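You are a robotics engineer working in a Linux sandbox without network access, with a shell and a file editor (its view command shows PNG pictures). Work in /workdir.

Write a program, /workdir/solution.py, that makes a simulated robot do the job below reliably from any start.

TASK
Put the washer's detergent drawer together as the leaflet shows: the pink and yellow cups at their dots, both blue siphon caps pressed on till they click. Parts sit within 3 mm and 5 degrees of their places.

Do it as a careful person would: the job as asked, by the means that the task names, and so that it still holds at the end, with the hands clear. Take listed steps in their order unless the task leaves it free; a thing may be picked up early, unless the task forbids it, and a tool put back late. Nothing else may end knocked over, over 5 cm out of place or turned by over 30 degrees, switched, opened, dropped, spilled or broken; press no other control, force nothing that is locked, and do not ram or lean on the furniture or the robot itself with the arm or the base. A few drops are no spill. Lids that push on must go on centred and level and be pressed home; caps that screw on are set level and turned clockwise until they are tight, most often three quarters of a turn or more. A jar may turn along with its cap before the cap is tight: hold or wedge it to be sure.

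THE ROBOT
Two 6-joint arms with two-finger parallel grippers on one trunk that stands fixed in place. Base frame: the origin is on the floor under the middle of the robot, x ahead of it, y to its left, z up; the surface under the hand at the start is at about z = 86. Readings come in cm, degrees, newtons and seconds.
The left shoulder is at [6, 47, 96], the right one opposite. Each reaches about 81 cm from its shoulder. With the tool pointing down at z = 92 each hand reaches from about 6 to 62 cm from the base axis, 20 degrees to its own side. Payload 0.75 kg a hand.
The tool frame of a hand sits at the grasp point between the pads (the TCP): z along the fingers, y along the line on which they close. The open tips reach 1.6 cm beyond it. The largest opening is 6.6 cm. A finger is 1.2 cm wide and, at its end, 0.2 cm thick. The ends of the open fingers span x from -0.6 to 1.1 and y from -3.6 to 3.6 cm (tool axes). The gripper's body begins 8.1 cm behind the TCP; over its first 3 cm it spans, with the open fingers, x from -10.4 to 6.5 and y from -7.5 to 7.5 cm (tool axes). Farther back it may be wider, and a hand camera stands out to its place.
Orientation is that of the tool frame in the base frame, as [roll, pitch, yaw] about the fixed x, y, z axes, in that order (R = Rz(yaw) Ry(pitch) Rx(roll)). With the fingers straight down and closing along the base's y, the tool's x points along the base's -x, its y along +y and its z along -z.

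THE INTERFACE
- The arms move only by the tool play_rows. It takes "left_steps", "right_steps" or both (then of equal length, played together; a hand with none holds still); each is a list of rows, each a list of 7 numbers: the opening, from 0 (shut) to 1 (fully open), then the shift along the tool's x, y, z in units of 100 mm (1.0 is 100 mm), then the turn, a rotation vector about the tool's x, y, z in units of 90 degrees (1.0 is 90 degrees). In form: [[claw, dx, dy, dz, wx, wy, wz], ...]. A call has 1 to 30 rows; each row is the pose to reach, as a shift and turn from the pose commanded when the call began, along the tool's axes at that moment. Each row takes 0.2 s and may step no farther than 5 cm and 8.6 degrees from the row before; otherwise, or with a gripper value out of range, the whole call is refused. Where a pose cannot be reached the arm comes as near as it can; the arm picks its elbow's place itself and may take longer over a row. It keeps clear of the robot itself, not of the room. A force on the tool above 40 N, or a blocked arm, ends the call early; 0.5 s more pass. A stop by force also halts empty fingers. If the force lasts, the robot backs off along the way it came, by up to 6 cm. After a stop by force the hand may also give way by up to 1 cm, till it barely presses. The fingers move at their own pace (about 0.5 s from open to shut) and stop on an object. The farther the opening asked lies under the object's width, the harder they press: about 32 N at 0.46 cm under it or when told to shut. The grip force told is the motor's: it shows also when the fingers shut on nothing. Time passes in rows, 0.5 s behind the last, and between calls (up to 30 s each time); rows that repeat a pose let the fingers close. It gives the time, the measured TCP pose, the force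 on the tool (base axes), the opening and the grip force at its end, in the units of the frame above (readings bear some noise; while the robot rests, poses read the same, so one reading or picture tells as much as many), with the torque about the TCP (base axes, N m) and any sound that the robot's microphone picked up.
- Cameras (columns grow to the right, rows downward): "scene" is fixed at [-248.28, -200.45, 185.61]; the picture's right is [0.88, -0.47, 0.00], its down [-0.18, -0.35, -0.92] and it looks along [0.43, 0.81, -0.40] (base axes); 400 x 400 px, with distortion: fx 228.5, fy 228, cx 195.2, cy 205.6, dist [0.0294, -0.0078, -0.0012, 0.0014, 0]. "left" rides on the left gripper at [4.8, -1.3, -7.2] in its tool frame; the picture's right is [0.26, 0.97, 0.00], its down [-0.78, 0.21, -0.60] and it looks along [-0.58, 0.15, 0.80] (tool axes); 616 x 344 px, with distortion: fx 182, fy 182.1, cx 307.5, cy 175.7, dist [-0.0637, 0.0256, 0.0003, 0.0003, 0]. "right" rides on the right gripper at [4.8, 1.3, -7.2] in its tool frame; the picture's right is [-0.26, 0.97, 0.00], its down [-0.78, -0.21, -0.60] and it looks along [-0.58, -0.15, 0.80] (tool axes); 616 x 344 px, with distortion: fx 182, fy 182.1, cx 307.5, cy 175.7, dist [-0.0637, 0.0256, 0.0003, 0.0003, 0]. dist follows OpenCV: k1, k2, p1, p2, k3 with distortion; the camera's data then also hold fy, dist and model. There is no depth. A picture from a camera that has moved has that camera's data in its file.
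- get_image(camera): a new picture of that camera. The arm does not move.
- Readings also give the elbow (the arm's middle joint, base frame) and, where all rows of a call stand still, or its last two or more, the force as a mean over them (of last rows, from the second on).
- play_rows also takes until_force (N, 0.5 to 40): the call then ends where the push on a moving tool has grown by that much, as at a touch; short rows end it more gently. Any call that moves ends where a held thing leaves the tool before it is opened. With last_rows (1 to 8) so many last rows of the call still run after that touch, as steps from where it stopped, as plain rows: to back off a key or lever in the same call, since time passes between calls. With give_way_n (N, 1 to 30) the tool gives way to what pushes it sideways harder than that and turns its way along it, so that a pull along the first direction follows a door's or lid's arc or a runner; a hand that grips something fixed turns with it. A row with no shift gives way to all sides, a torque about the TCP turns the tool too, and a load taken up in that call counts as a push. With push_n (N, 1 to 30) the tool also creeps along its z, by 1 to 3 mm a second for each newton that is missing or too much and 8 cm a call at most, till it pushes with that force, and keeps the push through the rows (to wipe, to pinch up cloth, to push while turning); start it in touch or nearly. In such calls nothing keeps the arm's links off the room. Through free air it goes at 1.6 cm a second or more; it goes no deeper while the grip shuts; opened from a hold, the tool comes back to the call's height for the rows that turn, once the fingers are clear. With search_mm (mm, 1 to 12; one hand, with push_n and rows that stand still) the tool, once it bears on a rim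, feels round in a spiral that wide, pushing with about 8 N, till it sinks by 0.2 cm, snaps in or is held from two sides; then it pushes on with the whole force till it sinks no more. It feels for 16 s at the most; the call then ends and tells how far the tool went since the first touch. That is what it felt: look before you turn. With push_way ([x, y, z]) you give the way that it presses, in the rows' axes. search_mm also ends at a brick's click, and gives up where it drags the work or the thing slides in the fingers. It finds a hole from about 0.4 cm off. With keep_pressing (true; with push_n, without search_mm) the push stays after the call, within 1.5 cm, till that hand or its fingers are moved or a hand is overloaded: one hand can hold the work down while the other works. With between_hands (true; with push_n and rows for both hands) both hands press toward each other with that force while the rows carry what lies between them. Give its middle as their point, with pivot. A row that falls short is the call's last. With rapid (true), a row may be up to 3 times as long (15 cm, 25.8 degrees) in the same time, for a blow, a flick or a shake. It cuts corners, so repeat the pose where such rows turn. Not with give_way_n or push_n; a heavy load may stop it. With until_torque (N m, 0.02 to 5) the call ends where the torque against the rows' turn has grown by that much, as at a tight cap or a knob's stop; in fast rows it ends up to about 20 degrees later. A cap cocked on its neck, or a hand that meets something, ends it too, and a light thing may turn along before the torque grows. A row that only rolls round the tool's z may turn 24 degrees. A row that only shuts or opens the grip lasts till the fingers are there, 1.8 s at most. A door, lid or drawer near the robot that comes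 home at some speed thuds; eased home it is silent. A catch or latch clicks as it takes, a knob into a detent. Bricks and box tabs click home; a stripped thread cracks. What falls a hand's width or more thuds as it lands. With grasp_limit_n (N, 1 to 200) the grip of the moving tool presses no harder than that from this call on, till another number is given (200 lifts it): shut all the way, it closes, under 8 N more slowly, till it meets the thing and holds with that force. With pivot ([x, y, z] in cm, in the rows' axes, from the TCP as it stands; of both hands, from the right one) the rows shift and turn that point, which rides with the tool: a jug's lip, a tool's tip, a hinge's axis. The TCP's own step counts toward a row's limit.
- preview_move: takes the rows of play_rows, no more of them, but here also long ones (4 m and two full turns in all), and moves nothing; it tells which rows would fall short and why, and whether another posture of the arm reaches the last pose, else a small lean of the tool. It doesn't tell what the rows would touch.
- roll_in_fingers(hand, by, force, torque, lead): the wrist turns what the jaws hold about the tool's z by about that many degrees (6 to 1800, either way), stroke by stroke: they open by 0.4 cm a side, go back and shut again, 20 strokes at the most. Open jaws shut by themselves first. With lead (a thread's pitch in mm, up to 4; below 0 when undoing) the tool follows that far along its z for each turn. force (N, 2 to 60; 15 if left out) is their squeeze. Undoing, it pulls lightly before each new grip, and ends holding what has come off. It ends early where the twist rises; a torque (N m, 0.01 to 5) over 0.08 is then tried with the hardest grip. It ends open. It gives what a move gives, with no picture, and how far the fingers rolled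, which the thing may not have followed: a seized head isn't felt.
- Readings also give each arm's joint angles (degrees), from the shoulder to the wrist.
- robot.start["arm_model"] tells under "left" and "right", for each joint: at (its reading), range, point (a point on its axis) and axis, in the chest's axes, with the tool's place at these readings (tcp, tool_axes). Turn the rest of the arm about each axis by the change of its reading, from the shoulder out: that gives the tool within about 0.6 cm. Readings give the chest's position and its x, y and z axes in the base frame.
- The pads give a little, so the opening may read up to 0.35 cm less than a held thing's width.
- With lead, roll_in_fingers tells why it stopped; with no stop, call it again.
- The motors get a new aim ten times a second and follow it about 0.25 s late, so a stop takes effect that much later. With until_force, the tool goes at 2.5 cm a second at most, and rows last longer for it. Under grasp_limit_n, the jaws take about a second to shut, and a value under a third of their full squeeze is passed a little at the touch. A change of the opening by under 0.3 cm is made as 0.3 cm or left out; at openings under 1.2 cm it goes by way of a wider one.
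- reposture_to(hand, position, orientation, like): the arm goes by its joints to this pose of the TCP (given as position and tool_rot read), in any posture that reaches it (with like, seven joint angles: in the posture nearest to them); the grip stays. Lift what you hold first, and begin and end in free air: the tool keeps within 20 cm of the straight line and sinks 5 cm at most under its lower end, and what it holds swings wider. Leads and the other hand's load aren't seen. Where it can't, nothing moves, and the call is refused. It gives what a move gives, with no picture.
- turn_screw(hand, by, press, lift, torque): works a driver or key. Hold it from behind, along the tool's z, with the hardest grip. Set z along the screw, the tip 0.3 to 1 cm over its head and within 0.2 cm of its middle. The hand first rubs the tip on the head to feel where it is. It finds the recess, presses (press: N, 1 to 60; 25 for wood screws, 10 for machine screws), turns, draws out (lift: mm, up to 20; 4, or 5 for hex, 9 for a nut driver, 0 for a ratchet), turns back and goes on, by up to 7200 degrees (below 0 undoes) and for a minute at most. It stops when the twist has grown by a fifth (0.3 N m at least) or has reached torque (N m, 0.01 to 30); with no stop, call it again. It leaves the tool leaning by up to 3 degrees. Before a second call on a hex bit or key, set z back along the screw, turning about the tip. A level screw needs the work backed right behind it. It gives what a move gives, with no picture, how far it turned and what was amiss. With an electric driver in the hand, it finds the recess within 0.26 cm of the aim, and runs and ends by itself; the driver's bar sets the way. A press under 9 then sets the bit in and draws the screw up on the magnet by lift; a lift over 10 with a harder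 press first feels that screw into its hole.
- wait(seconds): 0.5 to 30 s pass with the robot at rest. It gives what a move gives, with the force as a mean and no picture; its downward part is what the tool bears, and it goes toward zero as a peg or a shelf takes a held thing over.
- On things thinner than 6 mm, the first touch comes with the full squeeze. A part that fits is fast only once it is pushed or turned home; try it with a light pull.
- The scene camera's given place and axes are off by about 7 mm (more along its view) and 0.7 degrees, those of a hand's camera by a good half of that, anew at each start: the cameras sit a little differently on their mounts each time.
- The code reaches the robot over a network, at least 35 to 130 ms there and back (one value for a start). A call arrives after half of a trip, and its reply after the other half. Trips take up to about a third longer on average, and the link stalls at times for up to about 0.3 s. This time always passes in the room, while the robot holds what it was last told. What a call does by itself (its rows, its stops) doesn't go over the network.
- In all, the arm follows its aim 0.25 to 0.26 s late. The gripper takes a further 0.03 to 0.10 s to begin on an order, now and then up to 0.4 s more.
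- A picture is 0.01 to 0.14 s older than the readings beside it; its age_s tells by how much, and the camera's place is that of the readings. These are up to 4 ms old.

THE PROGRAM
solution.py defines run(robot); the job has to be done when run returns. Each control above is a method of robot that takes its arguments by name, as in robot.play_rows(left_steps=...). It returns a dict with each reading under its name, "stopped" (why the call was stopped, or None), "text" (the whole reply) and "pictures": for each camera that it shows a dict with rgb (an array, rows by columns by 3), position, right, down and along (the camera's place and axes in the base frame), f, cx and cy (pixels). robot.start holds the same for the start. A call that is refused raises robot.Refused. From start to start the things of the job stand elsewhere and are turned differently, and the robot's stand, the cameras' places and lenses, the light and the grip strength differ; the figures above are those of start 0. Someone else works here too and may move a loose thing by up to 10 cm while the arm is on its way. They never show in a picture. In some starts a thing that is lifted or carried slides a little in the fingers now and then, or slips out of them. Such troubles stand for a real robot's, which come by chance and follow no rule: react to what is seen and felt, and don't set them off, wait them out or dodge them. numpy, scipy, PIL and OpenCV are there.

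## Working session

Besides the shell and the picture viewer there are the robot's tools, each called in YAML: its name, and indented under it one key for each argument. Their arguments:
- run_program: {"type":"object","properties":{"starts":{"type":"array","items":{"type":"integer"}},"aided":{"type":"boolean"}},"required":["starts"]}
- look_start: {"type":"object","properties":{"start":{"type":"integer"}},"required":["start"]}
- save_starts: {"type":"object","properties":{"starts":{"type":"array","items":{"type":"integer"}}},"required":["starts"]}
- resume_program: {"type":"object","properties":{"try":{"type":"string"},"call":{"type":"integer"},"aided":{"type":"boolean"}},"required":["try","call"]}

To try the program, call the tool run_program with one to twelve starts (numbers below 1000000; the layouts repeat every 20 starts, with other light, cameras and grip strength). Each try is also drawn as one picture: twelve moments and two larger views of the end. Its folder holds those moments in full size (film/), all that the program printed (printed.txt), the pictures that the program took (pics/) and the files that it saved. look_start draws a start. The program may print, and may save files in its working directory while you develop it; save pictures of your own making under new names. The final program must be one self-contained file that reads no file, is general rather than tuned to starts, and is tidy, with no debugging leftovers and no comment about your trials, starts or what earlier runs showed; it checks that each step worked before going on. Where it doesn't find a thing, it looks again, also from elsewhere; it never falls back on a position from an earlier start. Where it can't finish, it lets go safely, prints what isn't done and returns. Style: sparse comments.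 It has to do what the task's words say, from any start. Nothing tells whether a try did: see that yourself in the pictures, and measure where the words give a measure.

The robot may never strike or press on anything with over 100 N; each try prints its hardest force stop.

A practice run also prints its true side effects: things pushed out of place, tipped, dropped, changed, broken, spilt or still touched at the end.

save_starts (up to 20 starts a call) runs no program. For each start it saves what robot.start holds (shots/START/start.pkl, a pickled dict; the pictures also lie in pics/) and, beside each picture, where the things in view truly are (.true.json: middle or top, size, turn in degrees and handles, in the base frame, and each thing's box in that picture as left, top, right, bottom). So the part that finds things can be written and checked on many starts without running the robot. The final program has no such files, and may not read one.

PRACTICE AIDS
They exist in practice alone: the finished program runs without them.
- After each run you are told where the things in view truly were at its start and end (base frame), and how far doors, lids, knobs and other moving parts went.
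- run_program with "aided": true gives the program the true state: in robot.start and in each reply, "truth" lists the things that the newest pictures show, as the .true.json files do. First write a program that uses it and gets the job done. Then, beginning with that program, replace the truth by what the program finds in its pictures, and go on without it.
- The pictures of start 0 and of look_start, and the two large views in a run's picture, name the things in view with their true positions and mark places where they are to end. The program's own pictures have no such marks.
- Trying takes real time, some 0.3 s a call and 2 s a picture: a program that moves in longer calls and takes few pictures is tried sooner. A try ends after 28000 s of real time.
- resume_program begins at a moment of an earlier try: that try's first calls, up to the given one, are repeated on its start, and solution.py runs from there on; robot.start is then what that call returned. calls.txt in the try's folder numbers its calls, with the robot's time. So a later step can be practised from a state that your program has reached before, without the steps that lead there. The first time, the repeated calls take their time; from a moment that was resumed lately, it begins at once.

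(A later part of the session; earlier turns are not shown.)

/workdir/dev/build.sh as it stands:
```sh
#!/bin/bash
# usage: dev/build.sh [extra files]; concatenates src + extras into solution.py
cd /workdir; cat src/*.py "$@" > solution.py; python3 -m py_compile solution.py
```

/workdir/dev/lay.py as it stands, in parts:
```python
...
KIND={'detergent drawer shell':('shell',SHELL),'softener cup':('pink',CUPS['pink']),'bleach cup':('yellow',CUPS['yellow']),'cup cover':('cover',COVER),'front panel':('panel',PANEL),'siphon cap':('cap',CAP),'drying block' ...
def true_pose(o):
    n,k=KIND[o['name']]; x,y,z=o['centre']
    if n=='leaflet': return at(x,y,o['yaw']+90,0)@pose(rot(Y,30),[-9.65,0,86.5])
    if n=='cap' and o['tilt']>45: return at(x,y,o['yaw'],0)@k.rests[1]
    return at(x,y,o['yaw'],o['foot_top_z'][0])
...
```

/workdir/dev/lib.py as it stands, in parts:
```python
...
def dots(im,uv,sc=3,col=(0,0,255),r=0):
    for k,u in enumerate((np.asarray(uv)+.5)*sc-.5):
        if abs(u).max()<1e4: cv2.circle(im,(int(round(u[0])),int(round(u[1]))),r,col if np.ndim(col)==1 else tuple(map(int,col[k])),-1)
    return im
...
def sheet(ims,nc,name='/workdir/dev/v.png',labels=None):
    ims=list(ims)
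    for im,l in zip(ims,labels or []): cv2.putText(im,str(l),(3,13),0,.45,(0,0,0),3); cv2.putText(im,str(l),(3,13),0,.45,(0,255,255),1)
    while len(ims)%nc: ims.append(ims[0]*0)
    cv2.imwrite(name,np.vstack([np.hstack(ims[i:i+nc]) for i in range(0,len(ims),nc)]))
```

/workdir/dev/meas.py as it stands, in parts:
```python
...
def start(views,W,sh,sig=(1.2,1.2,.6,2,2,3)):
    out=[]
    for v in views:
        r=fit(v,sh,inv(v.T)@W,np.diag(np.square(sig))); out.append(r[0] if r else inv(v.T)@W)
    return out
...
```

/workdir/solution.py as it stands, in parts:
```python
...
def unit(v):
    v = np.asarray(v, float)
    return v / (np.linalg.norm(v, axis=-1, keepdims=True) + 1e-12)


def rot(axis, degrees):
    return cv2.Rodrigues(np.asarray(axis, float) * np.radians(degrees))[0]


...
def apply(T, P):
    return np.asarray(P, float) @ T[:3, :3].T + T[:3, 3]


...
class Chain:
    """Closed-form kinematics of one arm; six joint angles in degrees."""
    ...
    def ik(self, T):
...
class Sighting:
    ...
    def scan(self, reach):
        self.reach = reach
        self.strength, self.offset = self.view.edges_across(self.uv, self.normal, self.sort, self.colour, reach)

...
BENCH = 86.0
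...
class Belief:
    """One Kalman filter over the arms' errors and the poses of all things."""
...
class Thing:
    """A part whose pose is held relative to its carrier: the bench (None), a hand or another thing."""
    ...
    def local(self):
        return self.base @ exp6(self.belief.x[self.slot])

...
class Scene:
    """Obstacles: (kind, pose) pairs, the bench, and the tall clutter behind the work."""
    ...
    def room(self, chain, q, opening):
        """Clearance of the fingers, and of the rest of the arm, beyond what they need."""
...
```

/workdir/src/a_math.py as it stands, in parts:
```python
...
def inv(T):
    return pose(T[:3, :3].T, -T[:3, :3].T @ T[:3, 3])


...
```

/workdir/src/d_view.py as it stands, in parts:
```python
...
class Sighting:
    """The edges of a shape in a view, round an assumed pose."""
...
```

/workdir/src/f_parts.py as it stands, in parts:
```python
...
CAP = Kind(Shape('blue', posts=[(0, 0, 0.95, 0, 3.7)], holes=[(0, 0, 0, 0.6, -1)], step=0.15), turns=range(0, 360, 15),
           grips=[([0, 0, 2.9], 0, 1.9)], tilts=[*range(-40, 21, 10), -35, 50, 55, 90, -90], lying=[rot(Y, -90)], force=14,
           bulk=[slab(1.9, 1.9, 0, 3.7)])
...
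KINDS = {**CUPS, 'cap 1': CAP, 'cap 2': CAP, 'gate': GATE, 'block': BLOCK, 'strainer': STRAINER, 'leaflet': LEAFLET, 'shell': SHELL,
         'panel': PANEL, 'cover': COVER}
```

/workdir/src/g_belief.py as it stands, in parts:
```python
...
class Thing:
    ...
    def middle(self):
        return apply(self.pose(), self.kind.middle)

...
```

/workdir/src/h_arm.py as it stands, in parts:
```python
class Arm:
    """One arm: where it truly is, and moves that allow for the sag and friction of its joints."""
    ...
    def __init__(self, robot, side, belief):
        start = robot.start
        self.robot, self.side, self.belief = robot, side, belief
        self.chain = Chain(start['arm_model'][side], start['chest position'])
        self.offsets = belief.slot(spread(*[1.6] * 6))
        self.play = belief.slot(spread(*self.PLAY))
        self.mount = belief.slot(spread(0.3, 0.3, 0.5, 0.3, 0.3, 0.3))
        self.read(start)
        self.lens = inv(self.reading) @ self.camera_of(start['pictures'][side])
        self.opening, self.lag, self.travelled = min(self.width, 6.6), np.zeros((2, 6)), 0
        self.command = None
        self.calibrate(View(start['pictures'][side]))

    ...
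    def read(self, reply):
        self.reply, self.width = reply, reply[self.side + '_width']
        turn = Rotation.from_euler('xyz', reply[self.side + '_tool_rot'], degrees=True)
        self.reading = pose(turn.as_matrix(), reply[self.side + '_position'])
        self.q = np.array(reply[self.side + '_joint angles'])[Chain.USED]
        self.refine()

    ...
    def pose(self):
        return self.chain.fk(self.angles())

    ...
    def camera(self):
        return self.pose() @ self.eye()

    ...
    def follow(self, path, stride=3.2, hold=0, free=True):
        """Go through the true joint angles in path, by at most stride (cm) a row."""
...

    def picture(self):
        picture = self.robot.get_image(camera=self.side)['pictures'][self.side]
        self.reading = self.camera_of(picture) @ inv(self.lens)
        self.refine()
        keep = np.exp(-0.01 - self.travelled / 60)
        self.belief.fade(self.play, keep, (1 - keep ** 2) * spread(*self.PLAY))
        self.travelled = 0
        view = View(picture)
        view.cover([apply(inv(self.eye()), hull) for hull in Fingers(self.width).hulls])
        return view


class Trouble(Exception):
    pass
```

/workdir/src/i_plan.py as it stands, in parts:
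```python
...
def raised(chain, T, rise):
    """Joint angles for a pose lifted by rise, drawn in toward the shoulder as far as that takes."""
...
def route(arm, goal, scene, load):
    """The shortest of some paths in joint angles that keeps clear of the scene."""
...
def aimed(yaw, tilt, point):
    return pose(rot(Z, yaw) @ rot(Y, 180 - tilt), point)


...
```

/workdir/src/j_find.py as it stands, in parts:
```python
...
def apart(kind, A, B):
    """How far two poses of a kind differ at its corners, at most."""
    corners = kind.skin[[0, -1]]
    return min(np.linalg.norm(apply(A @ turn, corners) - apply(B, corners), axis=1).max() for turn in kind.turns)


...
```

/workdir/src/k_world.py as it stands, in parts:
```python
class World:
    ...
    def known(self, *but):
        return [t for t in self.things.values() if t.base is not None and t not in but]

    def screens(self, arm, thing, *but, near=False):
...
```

```bash
cd /workdir; cat > src/l_crew.py <<'E'


class Crew(World):
    """Moves the arms about the bench and takes the pictures that find the things."""

    def __init__(self, robot):
        super().__init__(robot)
        self.back, self.busy = 60, None

    def scene(self, *but):
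        return Scene([(t.kind, t.pose()) for t in self.known(*but) if not isinstance(t.carrier, Arm)], self.back)

    def held(self, arm):
        return next((t for t in self.known() if t.carrier is arm), None)

    @staticmethod
    def home(arm):
        inward = -25 * np.sign(arm.chain.shoulder[1])
        return arm.chain.ik(aimed(inward, 0, [*(arm.chain.shoulder + 22 * rot(Z, inward)[:, 0])[:2], BENCH + 32]))

    def travel(self, arm, goal):
        """Take an arm to joint angles, the other one out of the way first."""
        if self.busy not in (None, arm):
            self.park()
        self.busy = arm
        for _ in range(3):
            load = self.held(arm)
            if arm.follow(route(arm, goal, self.scene(), load and apply(load.local(), load.kind.skin)), hold=1):
                return
            if load and arm.empty():
                raise Lost(f'the {load.name} slipped out')
        raise Trouble('the arm is blocked')

    def park(self):
        if self.busy:
            self.travel(self.busy, self.home(self.busy))
        self.busy = None

    def rise(self):
        """Lift both hands above everything on the bench, with nothing known of it yet."""
        for arm in self.arms:
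            T = arm.pose()
            outward = unit((T[:3, 3] - arm.chain.shoulder) * [1, 1, 0])
            leaning = pose(rot(np.cross(outward, Z), 20) @ T[:3, :3], T[:3, 3])
            arm.follow([raised(arm.chain, leaning, BENCH + 31 - T[2, 3])])
        for arm in self.arms:
            arm.follow([self.home(arm)])

    def overview(self, arm, yaw, tilt, x, y, height):
        arm.opening = 6.6
        q = raised(arm.chain, aimed(yaw, tilt, [x, y, BENCH + height]), 0)
        if q is not None and min(self.scene().room(arm.chain, q, 6.6)) > 1.5:
            self.travel(arm, q)
            self.scan(arm)

    def survey(self):
        left, right = self.arms
        self.rise()
        for arm, *place in ((right, 0, 8, 26, -12, 31), (right, -5, 22, 22, -30, 32), (right, 10, 15, 35, -8, 27),
                            (left, 0, 8, 26, 16, 31), (left, 0, 15, 36, 14, 26), (left, -10, 5, 28, 6, 22)):
            self.overview(arm, *place)
E
python3 - <<'E'
s=open('/workdir/src/h_arm.py').read()
s=s.replace('''class Trouble(Exception):
    pass
''','''class Trouble(Exception):
    """A step went wrong; the hand may still hold its part."""


class Lost(Trouble):
    """A part is not where it was thought to be."""
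''')
s=s.replace('''    def picture(self):''','''    def empty(self):
        return self.width < self.grip - 0.6

    def picture(self):''')
s=s.replace("""        self.command = None
        self.calibrate""","""        self.command, self.grip = None, 0
        self.calibrate""")
open('/workdir/src/h_arm.py','w').write(s)
E
cat > dev/harness.py <<'E'


# ---- development harness (not part of the final program) ----
import pickle, base64, zlib, traceback, time as _time
LOG = []
class Recorder:
    def __init__(self, robot):
        self._r, self.start, self.Refused, self.n, self.truth, self.pic, self.t = robot, robot.start, robot.Refused, 0, robot.start.get('truth'), None, 0
    def __getattr__(self, name):
        def call(**kw):
            r = getattr(self._r, name)(**kw)
            self.n += 1; self.t = r.get('time_s', self.t)
            if r.get('truth'): self.truth = r['truth']
            if name == 'get_image':
                p = dict(r['pictures'][kw['camera']]); p['rgb'] = cv2.imencode('.png', p['rgb'])[1].tobytes(); self.pic = p
                LOG.append(dict(k='pic', n=self.n, side=kw['camera'], pic=p, truth=r.get('truth'), pre=snap(), tag=caller()))
            else:
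                LOG.append(dict(k='move', n=self.n, name=name, kw=kw, tag=caller(), reply={k: v for k, v in r.items() if k not in ('pictures',)}))
                if r.get('stopped') or 'sound' in r['text'].lower() or 'heard' in r['text'].lower(): note('reply', r.get('stopped'), [l for l in r['text'].split('\n') if 'sound' in l.lower() or 'heard' in l.lower()])
            return r
        return call
def caller():
    return '/'.join(f.name for f in traceback.extract_stack() if f.filename.endswith('solution.py') and f.name not in ('call', 'caller', 'run', 'send', 'picture', 'wrapped', 'main'))
JOB = None
def snap():
    J = JOB
    if J is None or not hasattr(J, 'things'): return None
    ref = lambda c: None if c is None else ('arm', c.side) if isinstance(c, Arm) else ('thing', c.name)
    plain = lambda o, skip: {k: v for k, v in vars(o).items() if k not in skip}
    return pickle.dumps(dict(x=J.belief.x, P=J.belief.P,
        arms=[{**plain(a, ('robot', 'belief', 'chain', 'reply')), 'reply': {k: v for k, v in a.reply.items() if k not in ('pictures', 'truth', 'arm_model')}, 'chain': vars(a.chain)} for a in J.arms],
        things={n: {**plain(t, ('belief', 'kind', 'carrier')), 'carrier': ref(t.carrier)} for n, t in J.things.items()},
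        job={**plain(J, ('belief', 'arms', 'things', 'shell', 'busy', 'robot')), 'busy': ref(J.busy)}))
def restore(blob, robot, cls):
    d = pickle.loads(blob); J = cls.__new__(cls); J.belief = Belief(); J.belief.x, J.belief.P = d['x'].copy(), d['P'].copy(); J.arms = []; J.things = {}
    for v in d['arms']:
        a = Arm.__new__(Arm); vars(a).update(v); a.chain = Chain.__new__(Chain); vars(a.chain).update(v['chain']); a.robot, a.belief = robot, J.belief; J.arms.append(a)
    for n, v in d['things'].items():
        t = Thing.__new__(Thing); vars(t).update(v); t.kind, t.belief = KINDS[n], J.belief; J.things[n] = t
    deref = lambda c: None if c is None else J.arms[c[1] == 'right'] if c[0] == 'arm' else J.things[c[1]]
    for t in J.things.values(): t.carrier = deref(t.carrier)
    vars(J).update(d['job']); J.busy = deref(J.busy); J.shell = J.things['shell']; J.robot = robot
    return J
NOTES = []
def note(*a):
    NOTES.append(f'[{REC.n}] ' + ' '.join(np.array2string(x, precision=2, suppress_small=True, max_line_width=200) if isinstance(x, np.ndarray) else f'{x:.2f}' if isinstance(x, float) else str(x) for x in a))
def mark(name): LOG.append(dict(k='mark', n=REC.n, name=name, state=snap())); note('MARK', name)
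def develop(robot, cls, body, blob=None):
    global JOB, REC
    REC = Recorder(robot); t0 = _time.time()
    try:
        if blob: JOB = restore(zlib.decompress(base64.b64decode(blob[0])), REC, cls); REC.n = blob[1]
        else: JOB = cls(REC)
        body(JOB)
    except Exception:
        note(traceback.format_exc()); print(traceback.format_exc()[-400:])
    LOG.append(dict(k='mark', n=REC.n, name='end', state=snap()))
    note('real', _time.time() - t0, 'cpu', _time.process_time(), 'sim', float(REC.t))
    pickle.dump(LOG, open('log.pkl', 'wb')); open('notes.txt', 'w').write('\n'.join(NOTES) + '\n')
E
cat > dev/x1.py <<'E'
def run(robot):
    develop(robot, Crew, lambda J: J.survey())
E
dev/build.sh dev/harness.py dev/x1.py
```

```text
(no output)
```

run_program:
  starts: [2,7]
  aided: true

```text
start 2: the program ran to its end; ended at 43 s after 19 calls; force stops 0; side effects: none; picture: runs/011_start2/film.png
truly, at the start (base frame, cm): detergent drawer shell middle [52.3, 13.3, 88.6], turned -91.0 degrees; softener cup middle [39.0, 27.0, 87.7], turned 128.0 degrees; bleach cup middle [39.0, 10.5, 87.7], turned -90.0 degrees; liquid gate middle [39.2, -9.7, 89.4], turned -85.0 degrees; strainer plate middle [39.6, -14.2, 89.4], turned -85.0 degrees; front panel middle [48.4, -11.1, 89.5], turned -8.0 degrees; siphon cap middle [35.5, 1.9, 86.9], turned -120.0 degrees; siphon cap middle [40.7, 1.0, 86.9], turned -128.0 degrees; detergent drawer leaflet middle [48.4, -43.7, 99.3], turned -90.0 degrees; drying block middle [39.4, -12.0, 86.8], turned -85.0 degrees; bath thermometer middle [65.0, 30.6, 86.8], turned -90.0 degrees
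truly, at the end (base frame, cm): detergent drawer shell middle [52.3, 13.3, 88.6], turned -91.0 degrees; softener cup middle [39.0, 27.0, 87.7], turned 128.0 degrees; bleach cup middle [39.0, 10.5, 87.7], turned -90.0 degrees; strainer plate middle [39.6, -14.2, 89.4], turned -85.0 degrees; cup cover middle [56.6, -8.8, 87.2], turned -89.0 degrees; front panel middle [48.4, -11.1, 89.5], turned -8.0 degrees; siphon cap middle [35.5, 1.9, 86.9], turned -120.0 degrees; siphon cap middle [40.7, 1.0, 86.9], turned -128.0 degrees; drying block middle [39.4, -12.0, 86.8], turned -85.0 degrees; detergent drawer leaflet middle [48.4, -43.7, 99.3], turned -90.0 degrees
truly, parts that move: top middle right bench drawer slides from 0 (shut) to 368 (open) mm: 0 at the start, 0 to 0 on the way, 0 at the end

start 7: the program ran to its end; ended at 48 s after 19 calls; force stops 0; side effects: none; picture: runs/011_start7/film.png
truly, at the start (base frame, cm): detergent drawer shell middle [44.0, 8.2, 88.6], turned 90.0 degrees; softener cup middle [43.3, 24.1, 87.7], turned -81.0 degrees; bleach cup middle [30.9, 8.8, 87.7], turned -106.0 degrees; liquid gate middle [29.0, -9.9, 89.4], turned -91.0 degrees; strainer plate middle [28.9, -14.5, 89.4], turned -91.0 degrees; cup cover middle [45.7, -17.5, 87.2], turned -90.0 degrees; front panel middle [38.5, -13.8, 89.5], turned 9.0 degrees; siphon cap middle [33.3, -1.6, 86.9], turned -61.0 degrees; siphon cap middle [27.2, -1.4, 86.9], turned 44.0 degrees; drying block middle [28.9, -12.2, 86.8], turned -91.0 degrees; battery tester middle [57.0, -6.0, 87.9], turned -90.0 degrees; bath thermometer middle [55.0, 25.6, 86.8], turned -90.0 degrees; denture middle [58.8, 7.2, 86.7], turned -75.0 degrees; detergent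 drawer leaflet middle [37.9, -48.3, 99.3], turned -89.0 degrees; top middle right bench drawer middle [44.0, 3.4, 71.1], slid to 0.0 (shut 0.0, open 36.8); brush head middle [68.8, 15.0, 107.5], turned to -0.0 degrees (shut 0.0, open 360.0)
truly, at the end (base frame, cm): detergent drawer shell middle [44.0, 8.2, 88.6], turned 90.0 degrees; softener cup middle [43.3, 24.1, 87.7], turned -81.0 degrees; bleach cup middle [30.9, 8.8, 87.7], turned -106.0 degrees; liquid gate middle [29.0, -9.9, 89.4], turned -91.0 degrees; strainer plate middle [28.9, -14.5, 89.4], turned -91.0 degrees; cup cover middle [45.7, -17.5, 87.2], turned -90.0 degrees; front panel middle [38.5, -13.8, 89.5], turned 9.0 degrees; siphon cap middle [33.3, -1.6, 86.9], turned -61.0 degrees; siphon cap middle [27.2, -1.4, 86.9], turned 44.0 degrees; drying block middle [28.9, -12.2, 86.8], turned -91.0 degrees; detergent drawer leaflet middle [37.9, -48.3, 99.3], turned -89.0 degrees; denture middle [58.8, 7.2, 86.7], turned -75.0 degrees; battery tester middle [57.0, -6.0, 87.9], turned -90.0 degrees; bath thermometer middle [55.0, 25.6, 86.8], turned -90.0 degrees; top middle right bench drawer middle [44.0, 3.4, 71.1], slid to 0.0 (shut 0.0, open 36.8); brush head middle [68.8, 15.0, 107.5], turned to -0.0 degrees (shut 0.0, open 360.0)
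truly, parts that move: top middle right bench drawer slides from 0 (shut) to 368 (open) mm: 0 at the start, 0 to 0 on the way, 0 at the end; brush head turns from 0 (shut) to 360 (open) degrees: -0 at the start, -0 to -0 on the way, -0 at the end
```

```bash
cd /workdir; cat runs/011_start2/notes.txt runs/011_start7/notes.txt; cat > dev/ana.py <<'E'
exec(open('dev/lay.py').read())
exec(compile(open('dev/harness.py').read(),'harness','exec'))
CLS=globals().get('Job',Crew)
class Fake:
    class Refused(Exception): pass
    def get_image(s,camera): return {'pictures':{camera:s.pic}}
def load(run):
    run=run if os.path.isdir(run) else glob.glob(f'runs/{run}')[0]
    return pickle.load(open(run+'/log.pkl','rb'))
def pics(L): return [e for e in L if e['k']=='pic']
def decode(e):
    p=dict(e['pic']); p['rgb']=cv2.imdecode(np.frombuffer(p['rgb'],np.uint8),1); return p
def before(e):
    "world just before picture e; arm.picture() gives it"
    r=Fake(); r.pic=decode(e); J=restore(e['pre'],r,CLS); return J,J.arms[e['side']=='right']
def after(L,e):
    "world as the program had it after picture e, put back to the arm's pose of e"
    k=[i for i,x in enumerate(L) if x is e][0]
    nxt=next(x.get('post') or x.get('pre') or x.get('state') for x in L[k:] if (x is not e and x['k'] in('pic','mark')) or x.get('post'))
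    r=Fake(); r.pic=decode(e); J=restore(nxt,r,CLS); return J,J.arms[e['side']=='right']
def truths(t):
    t=t['things'] if isinstance(t,dict) else t
    return [(KIND[o['name']][1],true_pose(o),o) for o in t or [] if o['name'] in KIND]
def errs(J,tr):
    out=''
    for n,t in J.things.items():
        n=n[:3]+n[-1]*(t.kind is CAP)
        if t.base is None: out+=f' {n} -'; continue
        c=[T for k,T,*_ in tr if k is t.kind]
        if t.kind is CAP: e=min([np.linalg.norm(t.middle()-apply(T,CAP.middle)) for T in c] or [-1])
        else: e=min([apart(t.kind,t.pose(),T) for T in c] or [-1])
        out+=f' {n} {t.score:.2f}/{e:.1f}'
    return out
def draw(J,arm,v,sc=1.3,r=0,only=None):
    im=big(v,sc)
    for t in J.known():
        if only is None or t.name in only: dots(im,Sighting(v,t.kind.shape,inv(arm.camera())@t.pose(),J.screens(arm,t,near=True)).uv,sc,(0,0,255),r)
    return im
def alltruth(L):
    d={}
    for e in pics(L):
        for k,T,o in truths(e['truth']): d[(o['name'],tuple(o['centre']))]=(k,T,o)
    return list(d.values())
E
cat > dev/s1.py <<'E'
exec(open('dev/ana.py').read())
import multiprocessing as mp
def one(run):
    L=load(run); P=pics(L); tr=alltruth(L); J,_=before(P[0]); out=''; ims=[]; t0=time.time()
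    for e in P:
        arm=J.arms[e['side']=='right']; _,a=before(e); arm.q,arm.width,arm.travelled=a.q,a.width,a.travelled; arm.robot.pic=decode(e)
        v=J.scan(arm); ims.append(draw(J,arm,v,1.05))
        if len(sys.argv)>2 or e is P[-1]: out+=f"{run[-7:]} {e['side'][0]}"+errs(J,tr)+f' t{time.time()-t0:.0f}\n'
    return out,ims
if __name__=='__main__':
    cv2.setNumThreads(1)
    with mp.Pool(2) as p: R=p.map(one,sorted(sum([glob.glob('runs/'+g) for g in sys.argv[1].split(',')],[])))
    for o,_ in R: print(o,end='')
    sheet(sum([ims for _,ims in R[:2]],[]),3)
E
export OMP_NUM_THREADS=1; python3 dev/s1.py '011*' v
```

```text
[19] real 39.34 cpu 16.76 sim 42.90
[19] real 47.22 cpu 21.06 sim 47.60
_start2 r pin 0.59/2.8 yel 0.55/2.3 cap1 0.53/1.8 cap2 0.49/2.4 gat 0.42/1.3 blo 0.73/1.4 str 0.54/1.3 lea - she - pan 0.59/2.1 cov 0.69/2.5 t8
_start2 r pin 0.59/2.7 yel 0.55/2.2 cap1 0.53/1.7 cap2 0.55/1.7 gat 0.54/1.4 blo 0.73/1.3 str 0.54/1.4 lea 0.81/2.2 she 0.46/2.7 pan 0.59/1.9 cov 0.69/2.3 t13
_start2 r pin 0.59/2.3 yel 0.55/1.9 cap1 0.53/1.6 cap2 0.55/1.6 gat 0.54/1.4 blo 0.73/1.3 str 0.54/1.4 lea 0.81/2.1 she 0.46/2.5 pan 0.59/1.9 cov 0.69/2.0 t15
_start2 l pin 0.59/0.7 yel 0.55/0.5 cap1 0.53/0.2 cap2 0.55/0.2 gat 0.54/0.3 blo 0.73/0.2 str 0.54/0.4 lea 0.81/0.5 she 0.53/0.9 pan 0.59/0.4 cov 0.69/0.5 t18
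_start2 l pin 0.59/0.6 yel 0.55/0.3 cap1 0.53/0.1 cap2 0.55/0.2 gat 0.54/0.3 blo 0.73/0.2 str 0.54/0.4 lea 0.81/0.6 she 0.53/0.6 pan 0.59/0.3 cov 0.69/0.3 t19
_start2 l pin 0.59/0.3 yel 0.55/0.1 cap1 0.53/0.2 cap2 0.55/0.2 gat 0.54/0.4 blo 0.73/0.3 str 0.54/0.5 lea 0.81/0.5 she 0.53/0.3 pan 0.59/0.4 cov 0.69/0.3 t19
_start7 r pin - yel 0.51/1.6 cap1 0.81/0.8 cap2 0.61/0.7 gat 0.38/0.3 blo 0.53/0.4 str 0.60/0.3 lea 0.73/3.6 she 0.42/2.2 pan 0.57/0.9 cov 0.66/1.6 t9
_start7 r pin - yel 0.51/1.2 cap1 0.45/1.0 cap2 0.61/1.0 gat 0.38/1.0 blo 0.53/0.9 str 0.60/0.9 lea 0.73/0.9 she 0.42/1.4 pan 0.57/0.7 cov 0.66/0.9 t13
_start7 r pin 0.42/1.4 yel 0.51/1.1 cap1 0.64/1.1 cap2 0.61/1.0 gat 0.38/1.1 blo 0.53/1.0 str 0.60/1.0 lea 0.73/1.0 she 0.42/1.5 pan 0.57/0.8 cov 0.66/0.8 t17
_start7 l pin 0.50/1.0 yel 0.51/0.8 cap1 0.64/0.9 cap2 0.61/0.9 gat 0.38/1.0 blo 0.53/0.9 str 0.60/0.9 lea 0.73/0.9 she 0.52/1.0 pan 0.57/0.7 cov 0.70/0.8 t22
_start7 l pin 0.50/0.6 yel 0.51/0.5 cap1 0.64/0.8 cap2 0.61/0.7 gat 0.38/1.0 blo 0.53/0.8 str 0.60/0.8 lea 0.73/0.9 she 0.52/0.7 pan 0.57/0.7 cov 0.70/0.8 t23
_start7 l pin 0.50/0.5 yel 0.51/0.5 cap1 0.64/0.7 cap2 0.61/0.7 gat 0.38/1.0 blo 0.53/0.8 str 0.60/0.8 lea 0.73/0.9 she 0.52/0.7 pan 0.57/0.8 cov 0.70/0.8 t23
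```

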